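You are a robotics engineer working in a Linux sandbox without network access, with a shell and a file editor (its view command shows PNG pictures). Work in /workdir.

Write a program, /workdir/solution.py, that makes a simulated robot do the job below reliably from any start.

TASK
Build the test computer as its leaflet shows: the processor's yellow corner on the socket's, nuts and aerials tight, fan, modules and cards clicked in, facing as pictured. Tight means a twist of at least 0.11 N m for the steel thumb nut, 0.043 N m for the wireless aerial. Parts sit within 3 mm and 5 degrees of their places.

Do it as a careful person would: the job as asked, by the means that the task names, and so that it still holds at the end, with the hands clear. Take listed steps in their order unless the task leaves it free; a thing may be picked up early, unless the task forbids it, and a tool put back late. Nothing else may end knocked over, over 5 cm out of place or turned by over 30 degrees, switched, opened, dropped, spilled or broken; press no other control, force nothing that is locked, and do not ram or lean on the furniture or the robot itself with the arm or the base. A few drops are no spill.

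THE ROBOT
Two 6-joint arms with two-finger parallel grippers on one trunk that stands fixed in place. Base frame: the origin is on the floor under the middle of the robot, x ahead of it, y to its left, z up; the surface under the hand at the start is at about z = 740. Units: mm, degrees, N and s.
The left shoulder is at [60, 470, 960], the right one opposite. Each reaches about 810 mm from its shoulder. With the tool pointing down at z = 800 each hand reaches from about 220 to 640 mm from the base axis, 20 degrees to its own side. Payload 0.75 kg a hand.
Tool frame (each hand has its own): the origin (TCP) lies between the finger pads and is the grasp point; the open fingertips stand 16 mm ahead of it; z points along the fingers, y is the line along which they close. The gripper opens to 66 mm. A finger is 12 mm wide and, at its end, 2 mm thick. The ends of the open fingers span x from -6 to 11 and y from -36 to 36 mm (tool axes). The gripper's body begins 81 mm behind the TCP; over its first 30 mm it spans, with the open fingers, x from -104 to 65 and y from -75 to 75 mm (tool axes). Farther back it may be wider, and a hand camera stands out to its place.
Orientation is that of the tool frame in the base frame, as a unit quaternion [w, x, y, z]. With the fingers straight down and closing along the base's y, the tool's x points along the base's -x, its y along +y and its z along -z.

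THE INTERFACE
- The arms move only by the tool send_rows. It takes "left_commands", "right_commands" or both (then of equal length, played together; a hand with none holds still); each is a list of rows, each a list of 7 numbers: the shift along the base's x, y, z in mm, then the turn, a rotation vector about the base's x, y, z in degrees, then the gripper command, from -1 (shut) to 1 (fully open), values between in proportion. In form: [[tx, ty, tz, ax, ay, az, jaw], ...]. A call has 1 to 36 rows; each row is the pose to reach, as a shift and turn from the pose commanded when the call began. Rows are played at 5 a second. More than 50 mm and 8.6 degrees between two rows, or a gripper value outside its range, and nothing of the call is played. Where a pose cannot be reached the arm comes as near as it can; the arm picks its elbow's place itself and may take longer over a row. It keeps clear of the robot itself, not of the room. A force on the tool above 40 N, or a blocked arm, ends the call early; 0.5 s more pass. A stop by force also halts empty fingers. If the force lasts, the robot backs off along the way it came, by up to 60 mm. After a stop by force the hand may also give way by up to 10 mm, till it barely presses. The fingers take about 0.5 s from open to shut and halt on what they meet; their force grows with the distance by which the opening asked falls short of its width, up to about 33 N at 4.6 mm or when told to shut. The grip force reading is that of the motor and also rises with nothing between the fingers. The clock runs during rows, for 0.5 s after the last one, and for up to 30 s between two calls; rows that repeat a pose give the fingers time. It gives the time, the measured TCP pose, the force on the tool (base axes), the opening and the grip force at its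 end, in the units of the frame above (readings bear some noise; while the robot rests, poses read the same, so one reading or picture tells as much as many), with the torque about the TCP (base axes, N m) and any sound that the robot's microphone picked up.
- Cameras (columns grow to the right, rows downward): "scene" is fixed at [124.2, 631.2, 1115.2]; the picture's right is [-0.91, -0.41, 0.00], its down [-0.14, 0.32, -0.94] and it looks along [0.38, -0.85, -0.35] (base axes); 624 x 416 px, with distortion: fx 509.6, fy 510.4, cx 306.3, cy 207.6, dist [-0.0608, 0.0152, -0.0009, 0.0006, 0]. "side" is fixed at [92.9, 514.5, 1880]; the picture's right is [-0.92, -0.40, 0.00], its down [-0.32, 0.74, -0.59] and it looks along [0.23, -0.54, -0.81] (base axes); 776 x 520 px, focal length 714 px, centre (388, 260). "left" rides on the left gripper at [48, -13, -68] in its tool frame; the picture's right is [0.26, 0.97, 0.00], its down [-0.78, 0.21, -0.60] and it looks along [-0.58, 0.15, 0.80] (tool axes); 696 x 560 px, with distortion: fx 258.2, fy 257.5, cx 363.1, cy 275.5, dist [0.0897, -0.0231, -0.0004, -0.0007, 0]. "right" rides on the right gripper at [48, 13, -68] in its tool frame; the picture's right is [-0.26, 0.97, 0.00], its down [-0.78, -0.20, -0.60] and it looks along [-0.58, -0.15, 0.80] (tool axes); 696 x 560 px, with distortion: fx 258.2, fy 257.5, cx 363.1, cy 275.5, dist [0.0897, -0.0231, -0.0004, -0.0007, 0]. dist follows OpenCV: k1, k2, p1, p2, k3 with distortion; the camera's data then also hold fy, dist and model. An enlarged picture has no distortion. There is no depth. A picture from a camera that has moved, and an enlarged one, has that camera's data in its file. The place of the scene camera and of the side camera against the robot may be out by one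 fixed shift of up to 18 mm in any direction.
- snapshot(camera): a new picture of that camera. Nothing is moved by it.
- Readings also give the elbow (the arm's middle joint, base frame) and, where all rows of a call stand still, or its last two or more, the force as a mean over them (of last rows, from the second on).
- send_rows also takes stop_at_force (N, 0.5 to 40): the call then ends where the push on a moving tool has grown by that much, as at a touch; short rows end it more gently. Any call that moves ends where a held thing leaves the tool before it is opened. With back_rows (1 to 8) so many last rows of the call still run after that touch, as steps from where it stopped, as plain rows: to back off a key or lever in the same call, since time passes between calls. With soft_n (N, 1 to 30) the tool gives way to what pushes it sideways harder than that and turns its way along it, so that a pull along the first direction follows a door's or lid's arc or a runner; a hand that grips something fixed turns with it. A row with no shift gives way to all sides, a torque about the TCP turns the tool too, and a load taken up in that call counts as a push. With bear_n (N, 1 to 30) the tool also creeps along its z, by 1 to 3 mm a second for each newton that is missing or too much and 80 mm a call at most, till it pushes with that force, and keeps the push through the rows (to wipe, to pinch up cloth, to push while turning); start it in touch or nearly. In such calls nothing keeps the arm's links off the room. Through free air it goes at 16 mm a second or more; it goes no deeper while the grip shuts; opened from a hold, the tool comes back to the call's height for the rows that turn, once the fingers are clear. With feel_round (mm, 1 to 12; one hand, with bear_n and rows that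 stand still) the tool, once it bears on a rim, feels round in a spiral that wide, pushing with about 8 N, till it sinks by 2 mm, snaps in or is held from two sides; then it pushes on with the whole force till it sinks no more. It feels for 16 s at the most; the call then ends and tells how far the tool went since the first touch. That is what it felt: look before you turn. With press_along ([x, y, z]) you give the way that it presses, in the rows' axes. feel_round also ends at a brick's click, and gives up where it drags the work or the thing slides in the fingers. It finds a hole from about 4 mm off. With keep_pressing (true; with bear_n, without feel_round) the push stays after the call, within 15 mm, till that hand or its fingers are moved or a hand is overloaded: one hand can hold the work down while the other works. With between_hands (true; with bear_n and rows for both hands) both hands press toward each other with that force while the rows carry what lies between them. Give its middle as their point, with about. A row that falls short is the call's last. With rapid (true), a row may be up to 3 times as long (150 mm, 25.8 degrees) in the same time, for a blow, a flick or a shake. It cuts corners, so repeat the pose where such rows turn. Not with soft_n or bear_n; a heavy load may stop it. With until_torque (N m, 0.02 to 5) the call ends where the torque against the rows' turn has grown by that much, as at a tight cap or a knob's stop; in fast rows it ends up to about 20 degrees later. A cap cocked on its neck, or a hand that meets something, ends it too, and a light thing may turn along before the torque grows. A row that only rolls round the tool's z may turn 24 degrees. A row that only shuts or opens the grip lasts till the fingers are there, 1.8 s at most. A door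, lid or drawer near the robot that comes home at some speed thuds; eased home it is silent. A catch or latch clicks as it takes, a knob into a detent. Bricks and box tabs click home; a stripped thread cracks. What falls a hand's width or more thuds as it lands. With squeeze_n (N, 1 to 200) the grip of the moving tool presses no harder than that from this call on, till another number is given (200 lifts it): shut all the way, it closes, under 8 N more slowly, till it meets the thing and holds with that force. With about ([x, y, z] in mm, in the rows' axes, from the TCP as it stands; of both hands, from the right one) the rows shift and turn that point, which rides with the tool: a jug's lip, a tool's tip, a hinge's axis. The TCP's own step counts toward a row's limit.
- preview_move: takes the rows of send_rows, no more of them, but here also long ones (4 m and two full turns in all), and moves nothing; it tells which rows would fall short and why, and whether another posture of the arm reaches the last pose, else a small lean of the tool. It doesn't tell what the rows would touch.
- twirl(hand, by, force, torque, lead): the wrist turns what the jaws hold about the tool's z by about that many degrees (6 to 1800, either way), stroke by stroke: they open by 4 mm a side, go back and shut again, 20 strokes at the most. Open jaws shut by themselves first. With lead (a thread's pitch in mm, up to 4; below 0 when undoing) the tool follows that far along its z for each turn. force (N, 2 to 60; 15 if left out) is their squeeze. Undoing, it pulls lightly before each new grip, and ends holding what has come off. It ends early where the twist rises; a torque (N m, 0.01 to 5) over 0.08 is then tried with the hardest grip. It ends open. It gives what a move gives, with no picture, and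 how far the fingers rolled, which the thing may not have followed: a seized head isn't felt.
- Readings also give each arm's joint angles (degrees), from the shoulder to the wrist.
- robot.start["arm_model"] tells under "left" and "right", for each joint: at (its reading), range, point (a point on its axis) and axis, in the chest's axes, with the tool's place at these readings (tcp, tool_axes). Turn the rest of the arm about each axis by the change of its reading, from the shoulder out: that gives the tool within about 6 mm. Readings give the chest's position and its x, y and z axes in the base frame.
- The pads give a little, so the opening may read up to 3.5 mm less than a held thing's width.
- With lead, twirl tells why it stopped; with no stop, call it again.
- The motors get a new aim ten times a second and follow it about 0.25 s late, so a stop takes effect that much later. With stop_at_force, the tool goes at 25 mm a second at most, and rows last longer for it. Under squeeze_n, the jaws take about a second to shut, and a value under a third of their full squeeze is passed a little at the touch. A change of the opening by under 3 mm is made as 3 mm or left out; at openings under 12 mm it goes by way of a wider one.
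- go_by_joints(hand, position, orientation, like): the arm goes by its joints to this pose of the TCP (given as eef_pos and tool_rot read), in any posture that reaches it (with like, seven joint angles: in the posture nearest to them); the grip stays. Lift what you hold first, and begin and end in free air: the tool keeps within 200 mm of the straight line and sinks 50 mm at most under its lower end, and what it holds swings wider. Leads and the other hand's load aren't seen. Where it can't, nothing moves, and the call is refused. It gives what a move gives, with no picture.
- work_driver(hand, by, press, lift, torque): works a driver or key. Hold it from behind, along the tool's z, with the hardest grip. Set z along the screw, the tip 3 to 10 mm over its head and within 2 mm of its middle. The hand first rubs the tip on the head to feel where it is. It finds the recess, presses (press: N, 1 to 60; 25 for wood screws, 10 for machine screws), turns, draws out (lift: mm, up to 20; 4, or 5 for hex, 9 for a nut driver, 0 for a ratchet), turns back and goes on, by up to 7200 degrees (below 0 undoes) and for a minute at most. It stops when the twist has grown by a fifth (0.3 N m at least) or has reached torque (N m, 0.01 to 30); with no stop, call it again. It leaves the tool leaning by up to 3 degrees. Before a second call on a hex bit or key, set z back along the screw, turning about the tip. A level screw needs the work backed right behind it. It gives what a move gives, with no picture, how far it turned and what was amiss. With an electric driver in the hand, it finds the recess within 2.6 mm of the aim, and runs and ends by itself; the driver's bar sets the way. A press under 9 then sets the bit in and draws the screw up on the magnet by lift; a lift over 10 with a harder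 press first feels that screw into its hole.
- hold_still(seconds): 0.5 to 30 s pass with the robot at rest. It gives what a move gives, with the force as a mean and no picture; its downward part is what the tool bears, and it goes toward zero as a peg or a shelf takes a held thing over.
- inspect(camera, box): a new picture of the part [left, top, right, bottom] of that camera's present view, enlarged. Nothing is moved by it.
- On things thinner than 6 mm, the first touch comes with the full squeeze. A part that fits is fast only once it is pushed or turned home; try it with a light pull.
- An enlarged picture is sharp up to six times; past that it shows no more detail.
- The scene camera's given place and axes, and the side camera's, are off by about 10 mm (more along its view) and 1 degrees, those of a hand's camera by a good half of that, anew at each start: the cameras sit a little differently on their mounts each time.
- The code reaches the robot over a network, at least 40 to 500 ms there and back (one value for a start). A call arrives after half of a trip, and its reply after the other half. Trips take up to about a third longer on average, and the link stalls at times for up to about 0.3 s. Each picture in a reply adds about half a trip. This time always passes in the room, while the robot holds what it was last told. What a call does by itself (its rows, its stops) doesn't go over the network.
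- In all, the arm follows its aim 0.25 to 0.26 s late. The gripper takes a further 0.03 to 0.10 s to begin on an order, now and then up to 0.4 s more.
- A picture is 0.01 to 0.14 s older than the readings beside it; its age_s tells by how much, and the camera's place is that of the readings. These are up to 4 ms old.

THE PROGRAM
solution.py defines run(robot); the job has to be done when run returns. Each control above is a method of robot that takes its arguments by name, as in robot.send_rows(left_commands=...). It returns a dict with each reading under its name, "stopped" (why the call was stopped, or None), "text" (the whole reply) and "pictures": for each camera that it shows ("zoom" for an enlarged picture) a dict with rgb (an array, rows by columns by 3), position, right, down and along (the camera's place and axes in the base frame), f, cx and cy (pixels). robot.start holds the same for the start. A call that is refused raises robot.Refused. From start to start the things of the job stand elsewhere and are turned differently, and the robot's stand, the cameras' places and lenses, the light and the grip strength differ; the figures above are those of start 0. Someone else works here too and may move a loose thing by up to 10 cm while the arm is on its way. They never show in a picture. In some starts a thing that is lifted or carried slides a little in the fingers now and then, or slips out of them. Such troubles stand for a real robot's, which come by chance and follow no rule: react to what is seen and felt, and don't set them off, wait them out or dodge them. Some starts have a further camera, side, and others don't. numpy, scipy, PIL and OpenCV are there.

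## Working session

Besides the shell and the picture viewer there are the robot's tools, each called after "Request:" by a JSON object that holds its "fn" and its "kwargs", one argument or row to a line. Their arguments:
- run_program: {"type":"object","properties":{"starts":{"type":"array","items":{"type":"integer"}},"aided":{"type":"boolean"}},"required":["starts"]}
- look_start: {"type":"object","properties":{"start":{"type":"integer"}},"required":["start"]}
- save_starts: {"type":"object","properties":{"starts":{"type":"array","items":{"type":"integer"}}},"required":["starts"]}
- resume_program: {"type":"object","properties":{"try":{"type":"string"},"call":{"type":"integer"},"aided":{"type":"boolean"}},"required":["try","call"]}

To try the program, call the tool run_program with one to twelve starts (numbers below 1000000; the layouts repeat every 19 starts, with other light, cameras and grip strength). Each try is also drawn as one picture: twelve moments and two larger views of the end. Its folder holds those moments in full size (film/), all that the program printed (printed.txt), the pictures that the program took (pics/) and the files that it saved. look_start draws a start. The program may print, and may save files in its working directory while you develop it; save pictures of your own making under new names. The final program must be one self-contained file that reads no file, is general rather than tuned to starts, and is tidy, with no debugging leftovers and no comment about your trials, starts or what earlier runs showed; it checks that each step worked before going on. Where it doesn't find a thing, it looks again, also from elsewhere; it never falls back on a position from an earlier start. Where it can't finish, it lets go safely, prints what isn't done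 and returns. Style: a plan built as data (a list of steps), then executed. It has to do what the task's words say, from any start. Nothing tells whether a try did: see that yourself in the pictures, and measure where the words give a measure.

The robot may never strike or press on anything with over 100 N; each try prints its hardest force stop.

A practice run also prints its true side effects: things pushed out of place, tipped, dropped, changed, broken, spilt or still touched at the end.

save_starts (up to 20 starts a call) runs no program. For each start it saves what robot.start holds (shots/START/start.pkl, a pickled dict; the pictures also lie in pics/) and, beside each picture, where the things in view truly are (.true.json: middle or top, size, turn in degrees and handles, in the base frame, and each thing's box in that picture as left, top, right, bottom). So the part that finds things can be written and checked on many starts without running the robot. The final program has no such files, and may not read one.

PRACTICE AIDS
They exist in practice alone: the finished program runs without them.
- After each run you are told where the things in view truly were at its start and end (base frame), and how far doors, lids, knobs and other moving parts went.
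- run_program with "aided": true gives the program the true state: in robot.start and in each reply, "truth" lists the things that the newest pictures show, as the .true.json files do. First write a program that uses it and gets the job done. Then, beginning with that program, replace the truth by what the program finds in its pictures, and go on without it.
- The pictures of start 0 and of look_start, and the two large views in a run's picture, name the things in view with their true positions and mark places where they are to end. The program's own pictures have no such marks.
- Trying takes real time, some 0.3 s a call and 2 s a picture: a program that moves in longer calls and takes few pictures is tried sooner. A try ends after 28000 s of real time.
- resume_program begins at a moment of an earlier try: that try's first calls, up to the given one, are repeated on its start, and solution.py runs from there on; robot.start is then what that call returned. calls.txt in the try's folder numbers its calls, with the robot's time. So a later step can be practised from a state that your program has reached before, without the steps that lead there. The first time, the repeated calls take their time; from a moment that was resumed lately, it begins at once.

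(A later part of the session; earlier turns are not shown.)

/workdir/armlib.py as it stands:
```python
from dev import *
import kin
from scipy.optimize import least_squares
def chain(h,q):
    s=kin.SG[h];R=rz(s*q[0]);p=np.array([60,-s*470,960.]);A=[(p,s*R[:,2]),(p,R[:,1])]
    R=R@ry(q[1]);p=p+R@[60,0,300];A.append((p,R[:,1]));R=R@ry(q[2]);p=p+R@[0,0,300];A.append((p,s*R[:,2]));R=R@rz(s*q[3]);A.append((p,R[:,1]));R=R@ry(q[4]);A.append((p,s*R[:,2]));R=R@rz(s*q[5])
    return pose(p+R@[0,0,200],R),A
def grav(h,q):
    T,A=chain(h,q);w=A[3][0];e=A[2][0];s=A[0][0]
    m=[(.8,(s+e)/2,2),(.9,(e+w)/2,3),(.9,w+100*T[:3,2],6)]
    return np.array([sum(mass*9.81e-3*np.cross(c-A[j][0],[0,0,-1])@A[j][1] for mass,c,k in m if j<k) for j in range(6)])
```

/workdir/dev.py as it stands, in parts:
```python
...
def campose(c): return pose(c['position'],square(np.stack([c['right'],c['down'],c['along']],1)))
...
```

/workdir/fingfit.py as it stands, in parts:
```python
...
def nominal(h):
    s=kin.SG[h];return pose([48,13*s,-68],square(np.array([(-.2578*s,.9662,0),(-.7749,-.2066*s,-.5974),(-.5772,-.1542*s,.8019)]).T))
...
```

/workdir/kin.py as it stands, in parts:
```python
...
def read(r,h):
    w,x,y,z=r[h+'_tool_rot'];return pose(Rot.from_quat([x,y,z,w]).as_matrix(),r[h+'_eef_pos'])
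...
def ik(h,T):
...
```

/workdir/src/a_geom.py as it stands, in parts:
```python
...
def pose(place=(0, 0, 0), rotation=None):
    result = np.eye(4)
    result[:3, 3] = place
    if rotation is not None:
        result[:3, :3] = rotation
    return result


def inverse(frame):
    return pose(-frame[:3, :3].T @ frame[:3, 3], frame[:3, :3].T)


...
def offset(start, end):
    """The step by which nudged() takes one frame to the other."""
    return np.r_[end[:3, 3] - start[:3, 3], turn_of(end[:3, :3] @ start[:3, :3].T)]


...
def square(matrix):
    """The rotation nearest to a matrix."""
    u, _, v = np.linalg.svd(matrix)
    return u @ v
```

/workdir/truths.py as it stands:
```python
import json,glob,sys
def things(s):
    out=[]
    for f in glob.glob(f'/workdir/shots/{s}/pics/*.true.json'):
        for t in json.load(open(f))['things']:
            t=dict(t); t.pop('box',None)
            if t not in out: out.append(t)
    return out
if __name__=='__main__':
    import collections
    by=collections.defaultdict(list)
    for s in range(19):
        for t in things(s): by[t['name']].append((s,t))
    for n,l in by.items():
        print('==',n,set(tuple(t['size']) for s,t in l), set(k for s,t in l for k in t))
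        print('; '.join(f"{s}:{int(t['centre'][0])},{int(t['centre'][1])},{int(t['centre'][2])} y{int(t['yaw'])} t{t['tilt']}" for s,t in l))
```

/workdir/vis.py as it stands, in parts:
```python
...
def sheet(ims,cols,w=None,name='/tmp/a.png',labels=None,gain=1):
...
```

View /tmp/a.png

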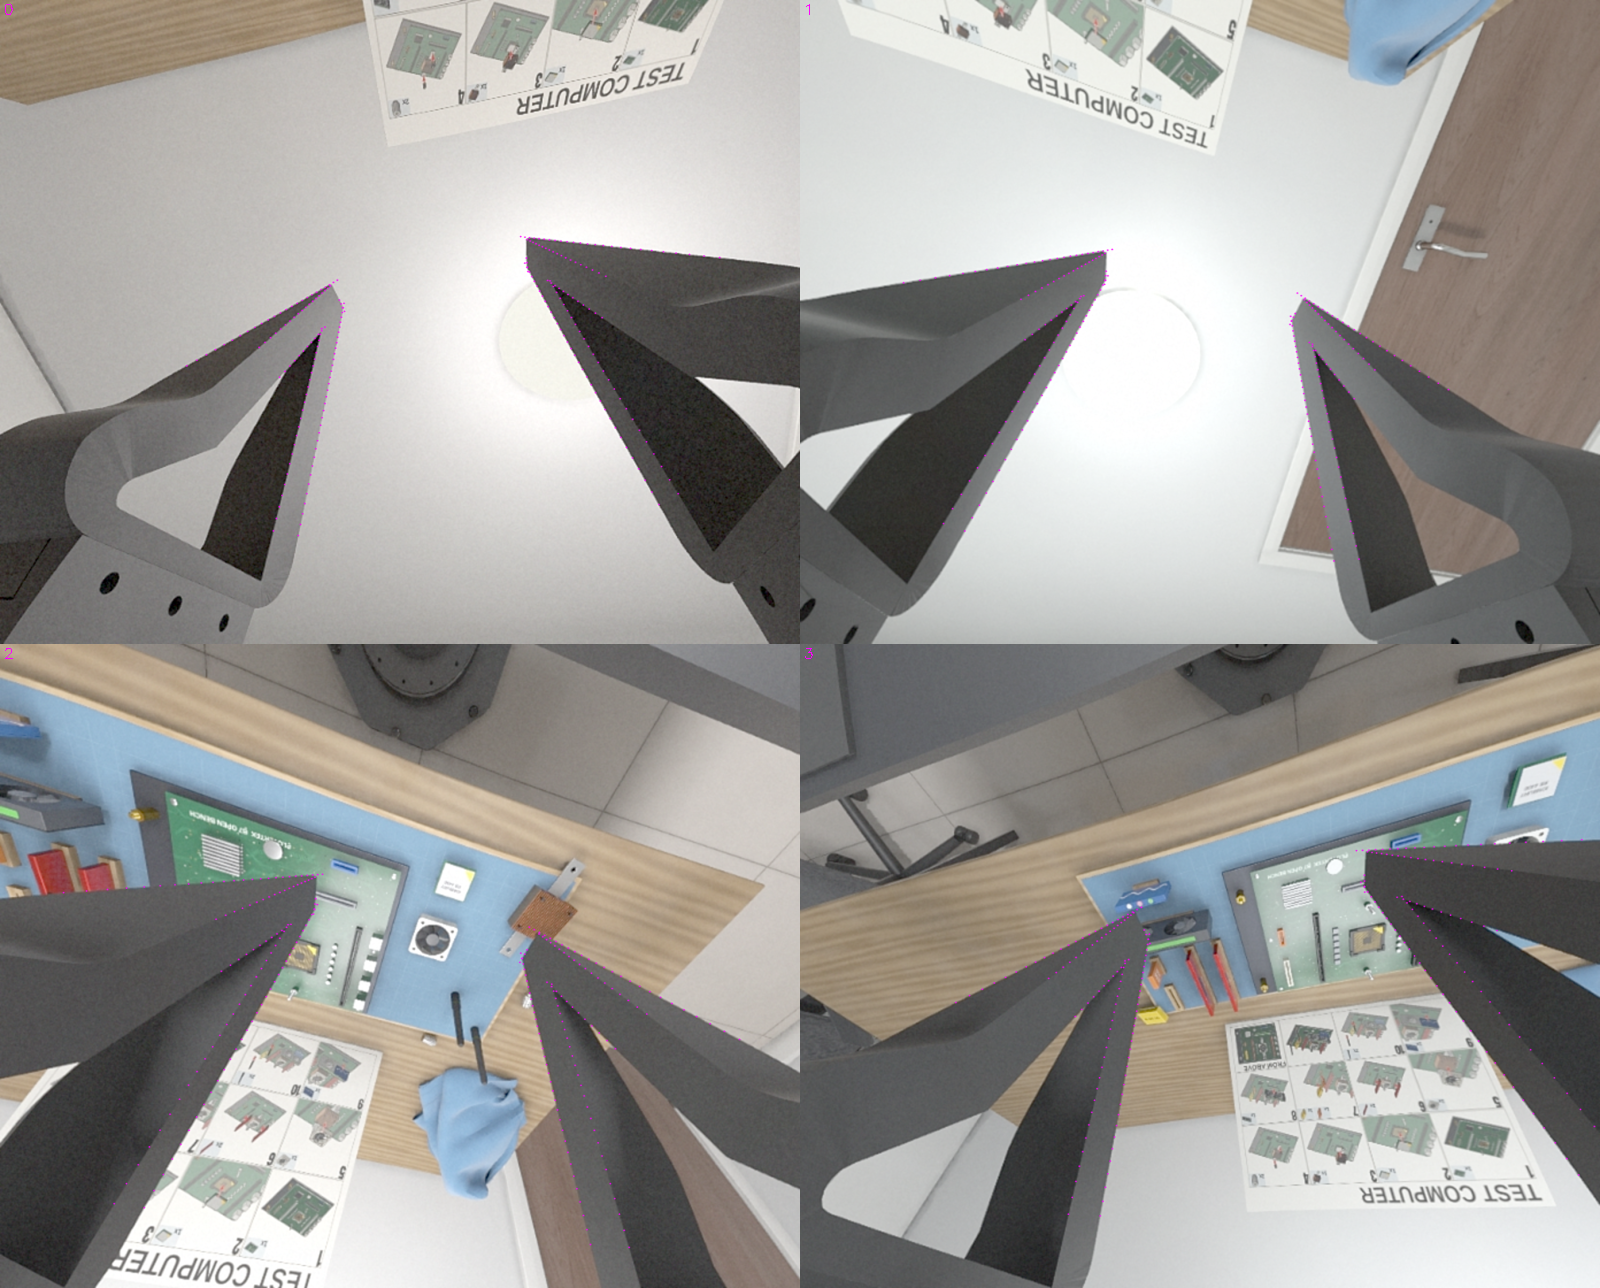

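```bash
cd /workdir
cat > /tmp/f.py <<'E'
from dev import *
D=pickle.load(open('data/parts0.pkl','rb'))+pickle.load(open('data/parts2.pkl','rb'))
print([len(d['zooms']) for d in D])
def pick(ids): return [z['rgb'] for i in ids for z in D[i]['zooms'][:1]]
ids=[3,5,7,9,11,13,55,56,15,17,19,20,26,28,29,30]
sheet(pick(ids),4,w=480,labels=ids,gain=1.3)
E
./py /tmp/f.py
```

```text
[1, 1, 1, 1, 1, 1, 1, 1, 1, 1, 1, 1, 1, 1, 1, 1, 1, 1, 1, 1, 1, 1, 1, 1, 1, 1, 1, 1, 1, 1, 1, 1, 1, 1, 1, 1, 1, 1, 1, 1, 1, 1, 1, 1, 1, 1, 1, 1, 1, 1, 1, 1, 1, 1, 1, 1, 1, 1, 1, 1, 1, 1, 1, 1, 1, 1, 1, 1, 1, 1, 1, 1, 1, 1, 1, 1, 1, 1, 1, 1, 1, 1, 1]
```

View /tmp/a.png

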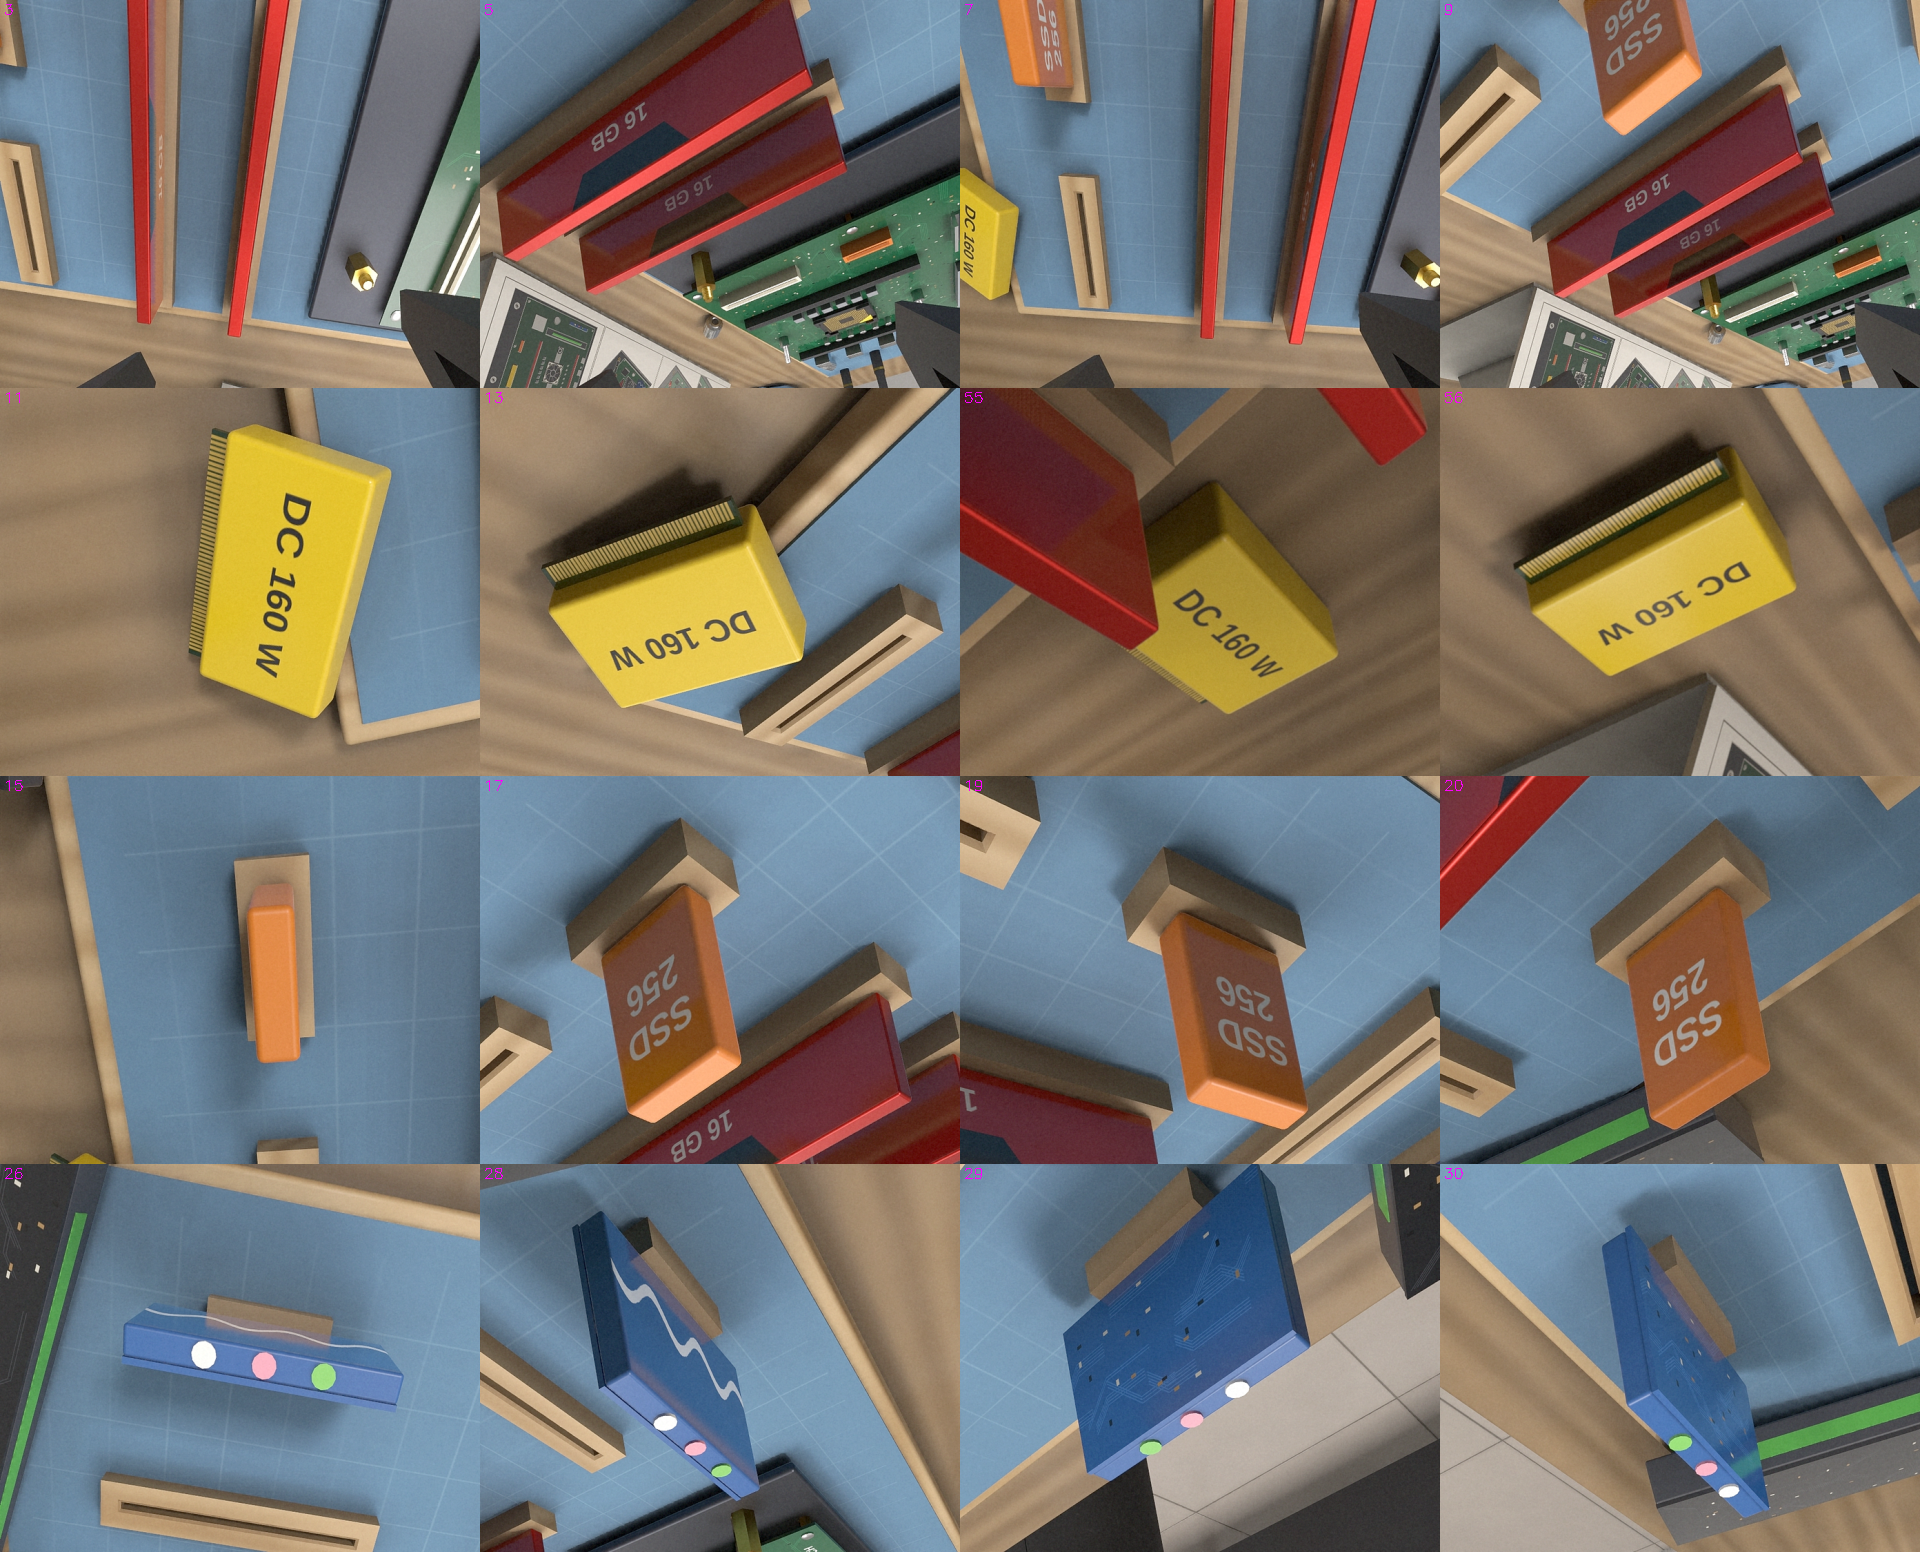

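```bash
cd /workdir; sed -i 's/^ids=.*/ids=[21,23,59,61,31,33,35,37,65,67,44,46,80,0,42,70,72,76,49,52]/; s/sheet(pick(ids),4,w=480/sheet(pick(ids),5,w=400/' /tmp/f.py; ./py /tmp/f.py >/dev/null
```

```text
(no output)
```

View /tmp/a.png

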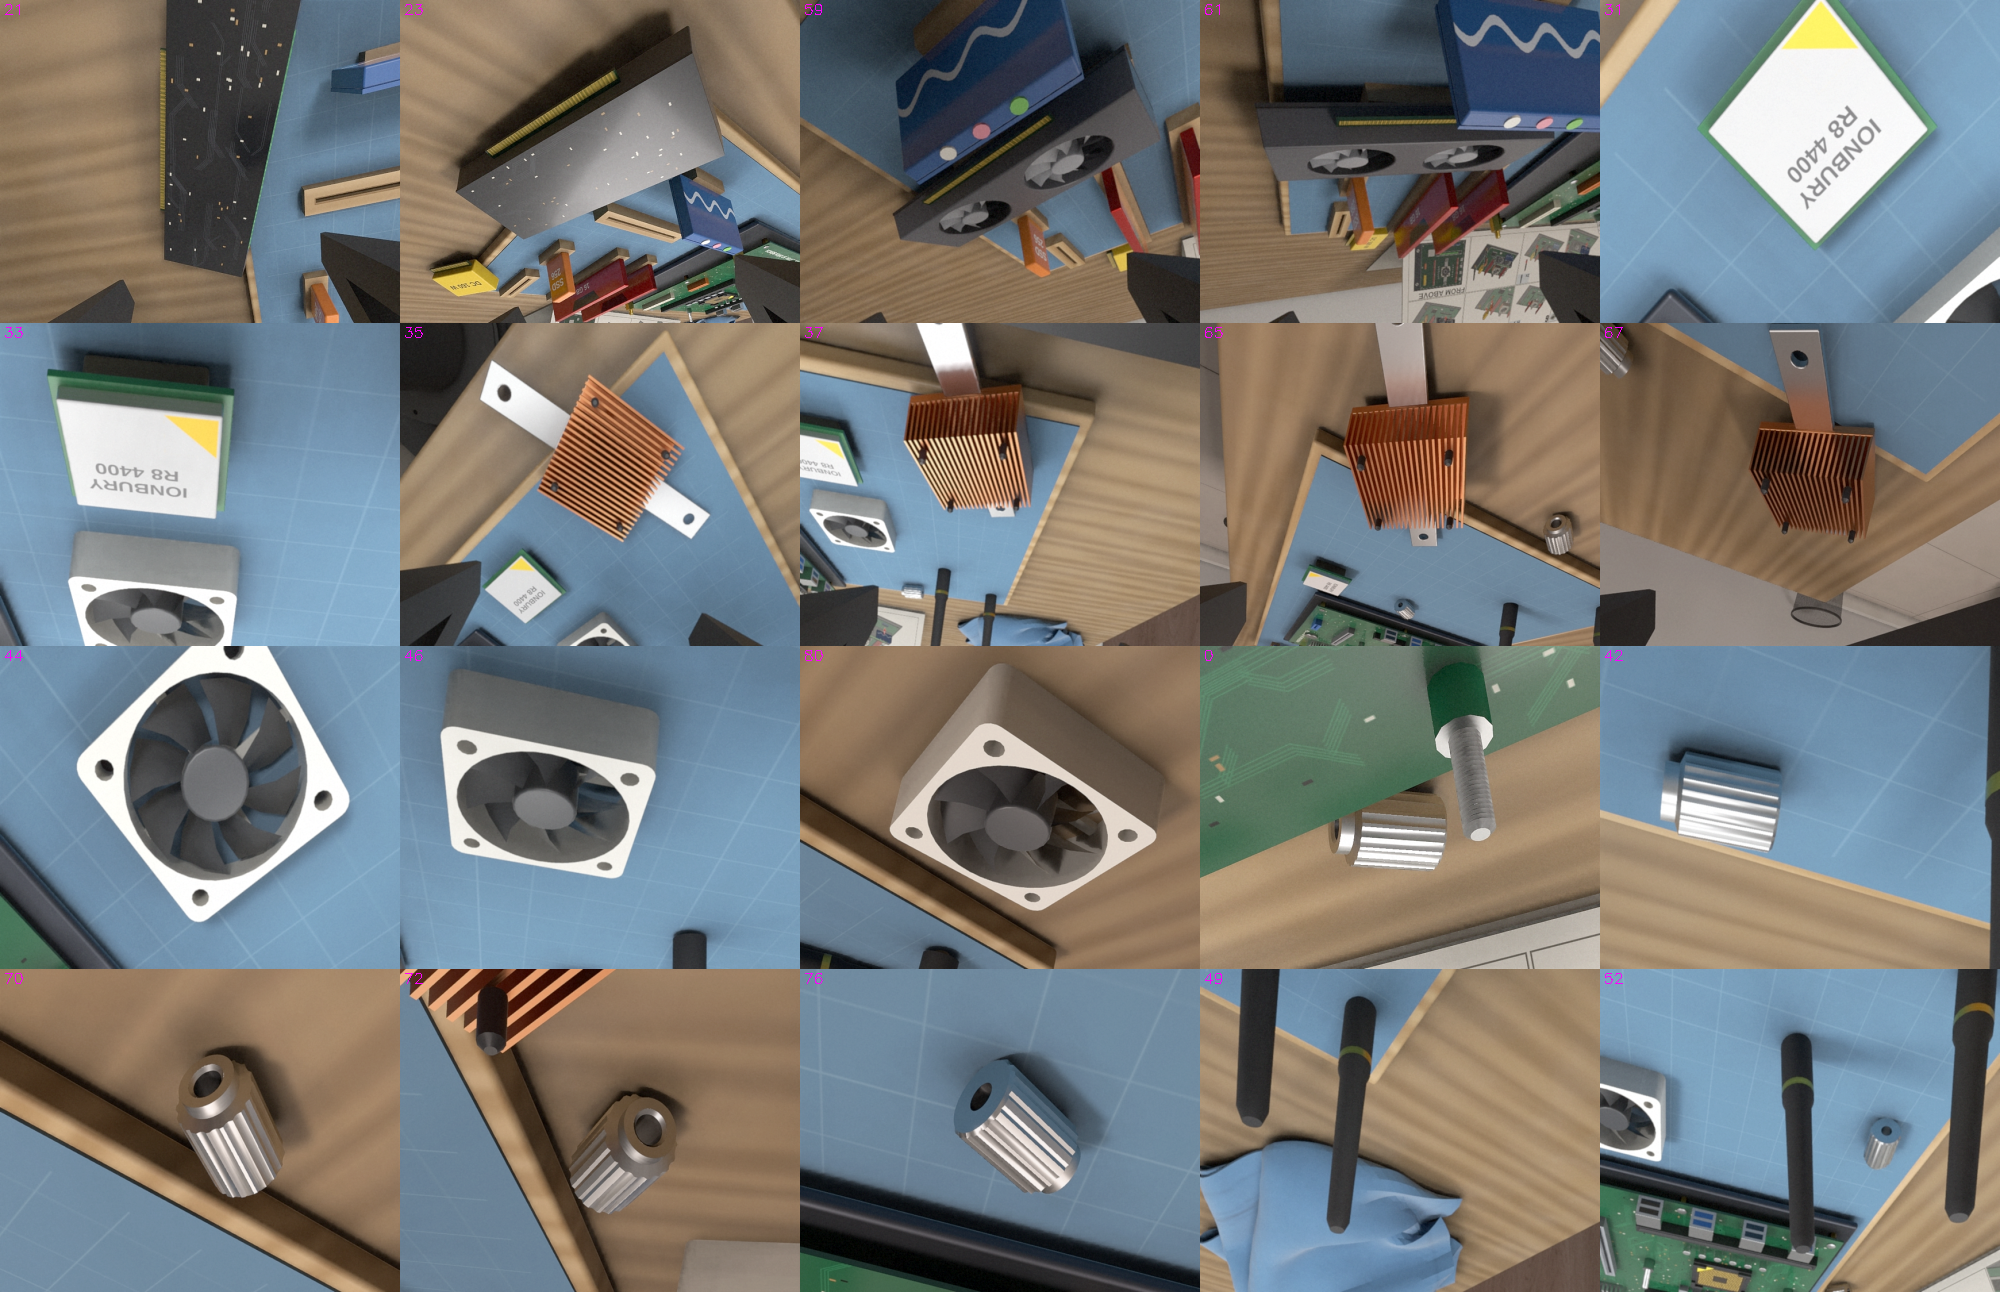

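```bash
cd /workdir; cat > /tmp/fr.py <<'E'
from armlib import *
for f in ('348','327'):
    L=pickle.load(open(f'data/fric{f}.pkl','rb'))
    for hh in ('left','right'):
      rows=[];pm=None
      for l in L:
        h=l['h'];r=l['r'];T=kin.read(r,h);qm=min(kin.ik(h,T),key=lambda q:norm(q-l['q']))
        if l['k']>0 and h==hh: rows.append((l['q']-qm,qm-pm,grav(h,qm)))
        pm=qm
      E,Dq,G=np.array(rows).transpose(1,0,2)
      out=[]
      for j in range(6):
        m=np.abs(Dq[:,j])>(.25 if j<3 else .5);s=np.sign(Dq[m,j]);g=G[m,j]
        A=np.c_[np.ones(m.sum()),s,g,s*np.abs(g)][:,:4 if j in(1,2) else 3 if j in (3,4) else 2];x=np.linalg.lstsq(A,E[m,j],rcond=None)[0]
        out.append(f'{np.round(x,3)} sd {np.std(A@x-E[m,j]):.2f}')
      print(f,hh);print('\n'.join(out))
for s in (0,1,5,13):
    st=pickle.load(open(f'shots/{s}/start.pkl','rb'));print(st['chest position'],st['chest axes'],[ (j['point'],j['range']) for j in st['arm_model']['left']['joints'][:3]] if 'joints' in st['arm_model']['left'] else st['arm_model']['left'])
print(st.keys())
E
./py /tmp/fr.py
```

```text
348 left
[-0.01  0.16] sd 0.08
[-0.06  0.03 -0.13  0.1 ] sd 0.12
[ 0.1   0.25 -0.14  0.03] sd 0.14
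[ 0.03  0.15 -0.46] sd 0.18
[-0.01  0.16 -0.31] sd 0.18
[-0.03  0.1 ] sd 0.28
348 right
[-0.   0.1] sd 0.08
[ 0.08  0.06 -0.15  0.09] sd 0.10
[-0.21  0.28 -0.06  0.01] sd 0.17
[ 0.05  0.09 -0.65] sd 0.23
[-0.02  0.18 -0.35] sd 0.19
[0.02 0.01] sd 0.24
327 left
[-0.01  0.11] sd 0.10
[-0.02  0.02 -0.14  0.1 ] sd 0.08
[-0.04  0.33 -0.1  -0.01] sd 0.14
[ 0.05  0.04 -0.51] sd 0.19
[ 0.03  0.15 -0.34] sd 0.20
[0.01 0.1 ] sd 0.26
327 right
[0.01 0.1 ] sd 0.07
[-0.03  0.05 -0.14  0.09] sd 0.10
[-0.29  0.35 -0.04 -0.  ] sd 0.18
[-0.07  0.06 -0.42] sd 0.21
[ 0.03  0.19 -0.31] sd 0.20
[0.07 0.15] sd 0.24
[-0.1, -0.0, 960.1] [[1.0, 0.0, 0.0], [0.0, 1.0, 0.0], [0.0, 0.0, 1.0]] {'at': [55.7, 33.77, 0.0, 58.15, 0.0, 89.14, 55.38], 'range': [[-175.0, 175.0], [-104.0, 70.0], [0.0, 0.0], [2.0, 178.0], [-175.0, 175.0], [-105.0, 126.0], [-175.0, 175.0]], 'point': [[60.0, 470.0, -48.1], [60.0, 470.0, 0.0], [60.0, 470.0, 0.0], [181.9, 291.3, 216.3], [294.5, 126.2, 209.6], [350.8, 43.6, 206.3], [349.7, 45.2, 101.5]], 'axis': [[0.0, 0.0, -1.0], [0.8261, 0.5635, 0.0], [0.0, 0.0, 0.0], [0.8261, 0.5635, 0.0], [-0.5632, 0.8257, 0.0334], [0.8261, 0.5635, 0.0], [0.0104, -0.0152, 0.9998]], 'slides': [False, False, False, False, False, False, False], 'tcp': [348.8, 46.7, 6.6], 'tool_axes': [[-0.9999, 0.0048, 0.0097], [0.005, 0.9999, 0.0152], [-0.0096, 0.0152, -0.9998]]}
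[-0.0, 0.1, 959.9] [[1.0, 0.0004, 0.0], [-0.0004, 1.0, 0.0], [0.0, 0.0, 1.0]] {'at': [41.94, 12.58, 0.0, 80.79, 0.22, 87.51, 41.76], 'range': [[-175.0, 175.0], [-104.0, 70.0], [0.0, 0.0], [2.0, 178.0], [-175.0, 175.0], [-105.0, 126.0], [-175.0, 175.0]], 'point': [[60.0, 470.0, -48.0], [60.0, 470.0, 0.0], [60.0, 470.0, 0.0], [151.9, 387.5, 279.8], [300.4, 254.0, 268.0], [374.6, 187.3, 262.2], [373.2, 188.1, 157.4]], 'axis': [[0.0, 0.0, -1.0], [0.6683, 0.7439, 0.0], [0.0, 0.0, 0.0], [0.6683, 0.7439, 0.0], [-0.7426, 0.6672, 0.0589], [0.6681, 0.744, -0.0038], [0.014, -0.0074, 0.9999]], 'slides': [False, False, False, False, False, False, False], 'tcp': [371.9, 188.8, 62.4], 'tool_axes': [[-0.9999, 0.002, 0.0132], [0.0021, 1.0, 0.0074], [-0.0132, 0.0074, -0.9999]]}
[-0.1, -0.1, 960.0] [[1.0, 0.0, 0.0], [0.0, 1.0, 0.0], [0.0, 0.0, 1.0]] {'at': [55.18, 31.44, 0.0, 56.08, 0.03, 93.51, 54.84], 'range': [[-175.0, 175.0], [-104.0, 70.0], [0.0, 0.0], [2.0, 178.0], [-175.0, 175.0], [-105.0, 126.0], [-175.0, 175.0]], 'point': [[60.0, 470.0, -48.0], [60.0, 470.0, 0.0], [60.0, 470.0, 0.0], [178.4, 299.8, 224.9], [292.5, 135.8, 233.6], [349.5, 53.8, 237.9], [348.4, 55.3, 133.2]], 'axis': [[0.0, 0.0, -1.0], [0.8209, 0.571, 0.0], [0.0, 0.0, 0.0], [0.8209, 0.571, 0.0], [-0.5705, 0.8202, -0.0433], [0.8209, 0.571, -0.0005], [0.0107, -0.0144, 0.9998]], 'slides': [False, False, False, False, False, False, False], 'tcp': [347.5, 56.7, 38.2], 'tool_axes': [[-0.9999, 0.0051, 0.0099], [0.0052, 0.9999, 0.0143], [-0.0099, 0.0144, -0.9998]]}
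[0.0, 0.1, 959.9] [[1.0, 0.0, 0.0], [0.0, 1.0, 0.0], [0.0, 0.0, 1.0]] {'at': [50.48, 8.49, 0.0, 76.79, -0.02, 95.68, 50.2], 'range': [[-175.0, 175.0], [-104.0, 70.0], [0.0, 0.0], [2.0, 178.0], [-175.0, 175.0], [-105.0, 126.0], [-175.0, 175.0]], 'point': [[60.0, 470.0, -48.0], [60.0, 470.0, 0.0], [60.0, 470.0, 0.0], [125.7, 390.4, 287.9], [252.5, 236.7, 304.4], [315.9, 159.8, 312.6], [314.8, 161.2, 207.9]], 'axis': [[0.0, 0.0, -1.0], [0.7714, 0.6364, 0.0], [0.0, 0.0, 0.0], [0.7714, 0.6364, 0.0], [-0.6342, 0.7688, -0.0823], [0.7714, 0.6364, 0.0004], [0.0104, -0.0132, 0.9999]], 'slides': [False, False, False, False, False, False, False], 'tcp': [313.9, 162.4, 112.9], 'tool_axes': [[-0.9999, 0.004, 0.0096], [0.0041, 0.9999, 0.0132], [-0.0096, 0.0132, -0.9999]]}
dict_keys(['stopped', 'text', 'time_s', 'left_eef_pos', 'left_tool_rot', 'left_force', 'left_torque', 'left_finger_gap', 'left_finger_force', 'left_joint angles', 'left_elbow', 'right_eef_pos', 'right_tool_rot', 'right_force', 'right_torque', 'right_finger_gap', 'right_finger_force', 'right_joint angles', 'right_elbow', 'chest position', 'chest axes', 'pictures', 'arm_model'])
```

```bash
cd /workdir; cat > /tmp/fr.py <<'E'
from armlib import *
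from fingfit import nominal
L=pickle.load(open(f'data/fric348.pkl','rb'))+pickle.load(open(f'data/fric327.pkl','rb'))
R=[];R2=[];EL=[]
for l in L:
    h=l['h'];r=l['r'];qj=np.delete(r[h+'_joint angles'],2)
    T,A=chain(h,qj);R.append(offset(T,kin.read(r,h)));EL.append(A[2][0]-r[h+'_elbow'])
R=np.array(R);print(R.mean(0),R.std(0),np.mean(EL,0),np.std(EL,0))
for hh in ('left','right'):
  rows=[];pm=None
  for l in L:
    h=l['h'];r=l['r'];qm=np.delete(r[h+'_joint angles'],2)
    if l['k']>0 and h==hh: rows.append((l['q']-qm,qm-pm,grav(h,qm)))
    pm=qm
  E,Dq,G=np.array(rows).transpose(1,0,2)
  for j in range(6):
    m=np.abs(Dq[:,j])>(.25 if j<3 else .5);s=np.sign(Dq[m,j]);g=G[m,j]
    A=np.c_[np.ones(m.sum()),s,g,s*np.abs(g)][:,:4 if j in(1,2,3,4) else 2];x=np.linalg.lstsq(A,E[m,j],rcond=None)[0]
    print(f'{np.round(x,3)} sd {np.std(A@x-E[m,j]):.2f}')
D=pickle.load(open('data/parts0.pkl','rb'))
R=[]
for d in D:
    h=d['h'];r=d['r'];R.append(np.r_[offset(kin.read(r,h)@nominal(h),campose(d['pic'])),offset(chain(h,np.delete(r[h+'_joint angles'],2))[0]@nominal(h),campose(d['pic']))])
print(np.mean(R,0),np.std(R,0));print({k:v for k,v in D[0]['pic'].items() if k!='rgb'})
print({k:v for k,v in D[0]['zooms'][0].items() if k!='rgb'})
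E
./py /tmp/fr.py
```

```text
[-0.35  0.01  0.32  0.   -0.02 -0.  ] [0.24 0.37 0.33 0.07 0.07 0.07] [ 0.37 -0.03 -0.08] [0.32 0.42 0.32]
[-0.01  0.13] sd 0.09
[-0.07 -0.03 -0.15  0.1 ] sd 0.10
[-0.02  0.31 -0.08  0.01] sd 0.15
[ 0.03  0.09 -0.54  0.07] sd 0.18
[-0.02  0.16 -0.38 -0.02] sd 0.19
[0.05 0.11] sd 0.24
[-0.01  0.1 ] sd 0.09
[-0.02  0.06 -0.16  0.09] sd 0.10
[-0.33  0.31  0.    0.01] sd 0.16
[-0.    0.03 -0.56  0.2 ] sd 0.21
[-0.01  0.18 -0.42  0.02] sd 0.19
[0.07 0.07] sd 0.24
[ 0.7   0.42  0.15  0.01  0.02 -0.04  0.3   0.44  0.46 -0.01  0.01 -0.08] [0.37 0.5  0.21 0.07 0.06 0.11 0.33 0.63 0.32 0.05 0.05 0.08]
{'position': array([426.2, -58.6, 877.8]), 'right': array([0.45, 0.88, 0.15]), 'down': array([ 0.09, -0.21,  0.97]), 'along': array([ 0.89, -0.42, -0.17]), 'f': 258.2, 'cx': 363.1, 'cy': 275.5, 'fy': 257.5, 'dist': array([ 0.09, -0.02, -0.  , -0.  ,  0.  ]), 'model': 'radial', 'age_s': 0.027}
{'position': array([426.2, -58.6, 877.8]), 'right': array([0.45, 0.88, 0.15]), 'down': array([ 0.09, -0.21,  0.97]), 'along': array([ 0.89, -0.42, -0.17]), 'f': 1572.5, 'cx': 324.5, 'cy': 1092.8, 'age_s': 0.02}
```

```bash
cd /workdir; cat > /tmp/fr.py <<'E'
from armlib import *
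from fingfit import nominal
np.set_printoptions(precision=4)
D=pickle.load(open('data/parts0.pkl','rb'))+pickle.load(open('data/parts2.pkl','rb'))
for h in ('left','right'):
  R=[]
  for d in D:
    if d['h']==h:
      r=d['r'];R.append(np.r_[offset(nominal(h),inverse(kin.read(r,h))@campose(d['pic'])),offset(campose(d['pic']),campose(d['zooms'][0]))])
  print(np.mean(R,0),np.std(R,0))
  R=[]
  for s in range(19):
    st=pickle.load(open(f'shots/{s}/start.pkl','rb'));m=st['arm_model'][h];T=pose(np.array(m['tcp'])+[0,0,960],square(np.array(m['tool_axes']).T))
    R.append(np.r_[offset(nominal(h),inverse(T)@campose(st['pictures'][h])),offset(T,chain(h,np.delete(m['at'],2))[0])])
  print(np.mean(R,0),np.std(R,0))
print(D[0]['pic']['right'])
E
./py /tmp/fr.py
```

```text
[-0.2692  0.5927 -0.0172  0.0311  0.0443  0.1129 -0.0093  0.      0.0116 -0.0005 -0.0009  0.0015] [0.3555 0.5595 0.3716 0.0663 0.0484 0.0548 0.052  0.0431 0.0492 0.0042 0.0045 0.0036]
[-0.3522  0.6549  0.1992  0.0136  0.0421  0.1096  0.2121 -0.2882 -0.375   0.0012  0.0468 -0.0462] [0.476  0.5555 0.213  0.0567 0.0473 0.0547 0.0709 0.063  0.0853 0.0033 0.0041 0.0044]
[-0.5451 -0.319   0.2442  0.0009  0.0533 -0.0853  0.005   0.0025  0.0025  0.001  -0.0009  0.0015] [0.3111 0.3838 0.3375 0.0525 0.0399 0.0597 0.0497 0.0353 0.0418 0.0044 0.0063 0.0032]
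[-0.4332 -0.1919  0.2398 -0.0239  0.0425 -0.1049  0.1863  0.3278 -0.3831  0.0011  0.0454  0.0459] [0.3381 0.3862 0.1182 0.0536 0.0498 0.0563 0.0721 0.0569 0.0839 0.0042 0.0038 0.0036]
[0.4488 0.8801 0.1546]
```

```bash
cd /workdir; cat > /tmp/f.py <<'E'
from dev import *
import truths
v,S=pickle.load(open('data/featB.pkl','rb'));print(S.shape,S[:3],S[:,2].std())
L=pickle.load(open('data/finglines.pkl','rb'))[0];print(L.reshape(-1,6))
for s in range(19):
    T={t['name']:t for t in truths.things(s)};m=np.array(T['test bench mainboard']['centre'])
    l=T.get('test computer leaflet')
    print(s,m[:2],np.array(l['centre'])-m if l else None,l['yaw'] if l else '')
print(truths.things(0)[:3])
import PIL.Image
sheet([np.array(PIL.Image.open(f'shots/{s}/pics/000_side.png')) for s in range(19)],5,w=400)
E
./py /tmp/f.py; ls shots/0/pics
```

```text
(125, 3) [[-37.87 -13.44  29.  ]
 [-12.9    2.8   29.  ]
 [-38.78  -5.88  29.  ]] 4.39159098856477e-15
[[ -0.78  -0.29  17.27 -23.92   6.15 -46.61]
 [  7.16  -0.31  21.02  16.49  20.21 -25.55]
 [  2.48   1.7   -1.   -14.72   6.48 -48.56]
 [  1.33   1.74   1.1    6.24   4.23 -23.91]
 [  8.47   0.23  14.95  15.59   4.46 -22.86]
 [  2.12  -0.22  15.19  -3.26   0.2   15.66]]
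0 [ 440. -120.] [311.   4.  99.] -99.0
1 [490. -70.] None 
2 [440. -20.] None 
3 [490. -20.] None 
4 [440. -20.] [270.  28.  99.] -91.0
5 [440. -70.] [306.   0.  99.] -87.0
6 [490.  80.] None 
7 [490. -70.] None 
8 [490. -20.] None 
9 [440.  80.] None 
10 [490.  30.] None 
11 [490. -70.] None 
12 [490.  30.] None 
13 [540. -70.] None 
14 [490. -70.] [299.   6.  99.] -90.0
15 [440. -20.] None 
16 [490.  30.] None 
17 [440. -20.] [269. -16.  99.] -85.0
18 [440.  80.] [303. -13.  99.] -85.0
[{'name': 'processor', 'centre': [320.0, 80.0, 765.0], 'size': [40.0, 40.0, 6.0], 'yaw': -90.0, 'tilt': 0, 'foot_top_z': [762.0, 767.0]}, {'name': 'copper heat sink', 'centre': [299.0, 169.0, 767.0], 'size': [54.0, 140.0, 30.0], 'yaw': -71.0, 'tilt': 0, 'foot_top_z': [752.0, 782.0]}, {'name': 'steel thumb nut', 'centre': [542.0, 106.0, 759.0], 'size': [16.0, 16.0, 24.0], 'yaw': -170.0, 'tilt': 90, 'foot_top_z': [749.0, 770.0]}]
000_left.json
000_left.png
000_left.true.json
000_right.json
000_right.png
000_right.true.json
000_scene.json
000_scene.png
000_scene.true.json
000_side.json
000_side.png
000_side.true.json
```

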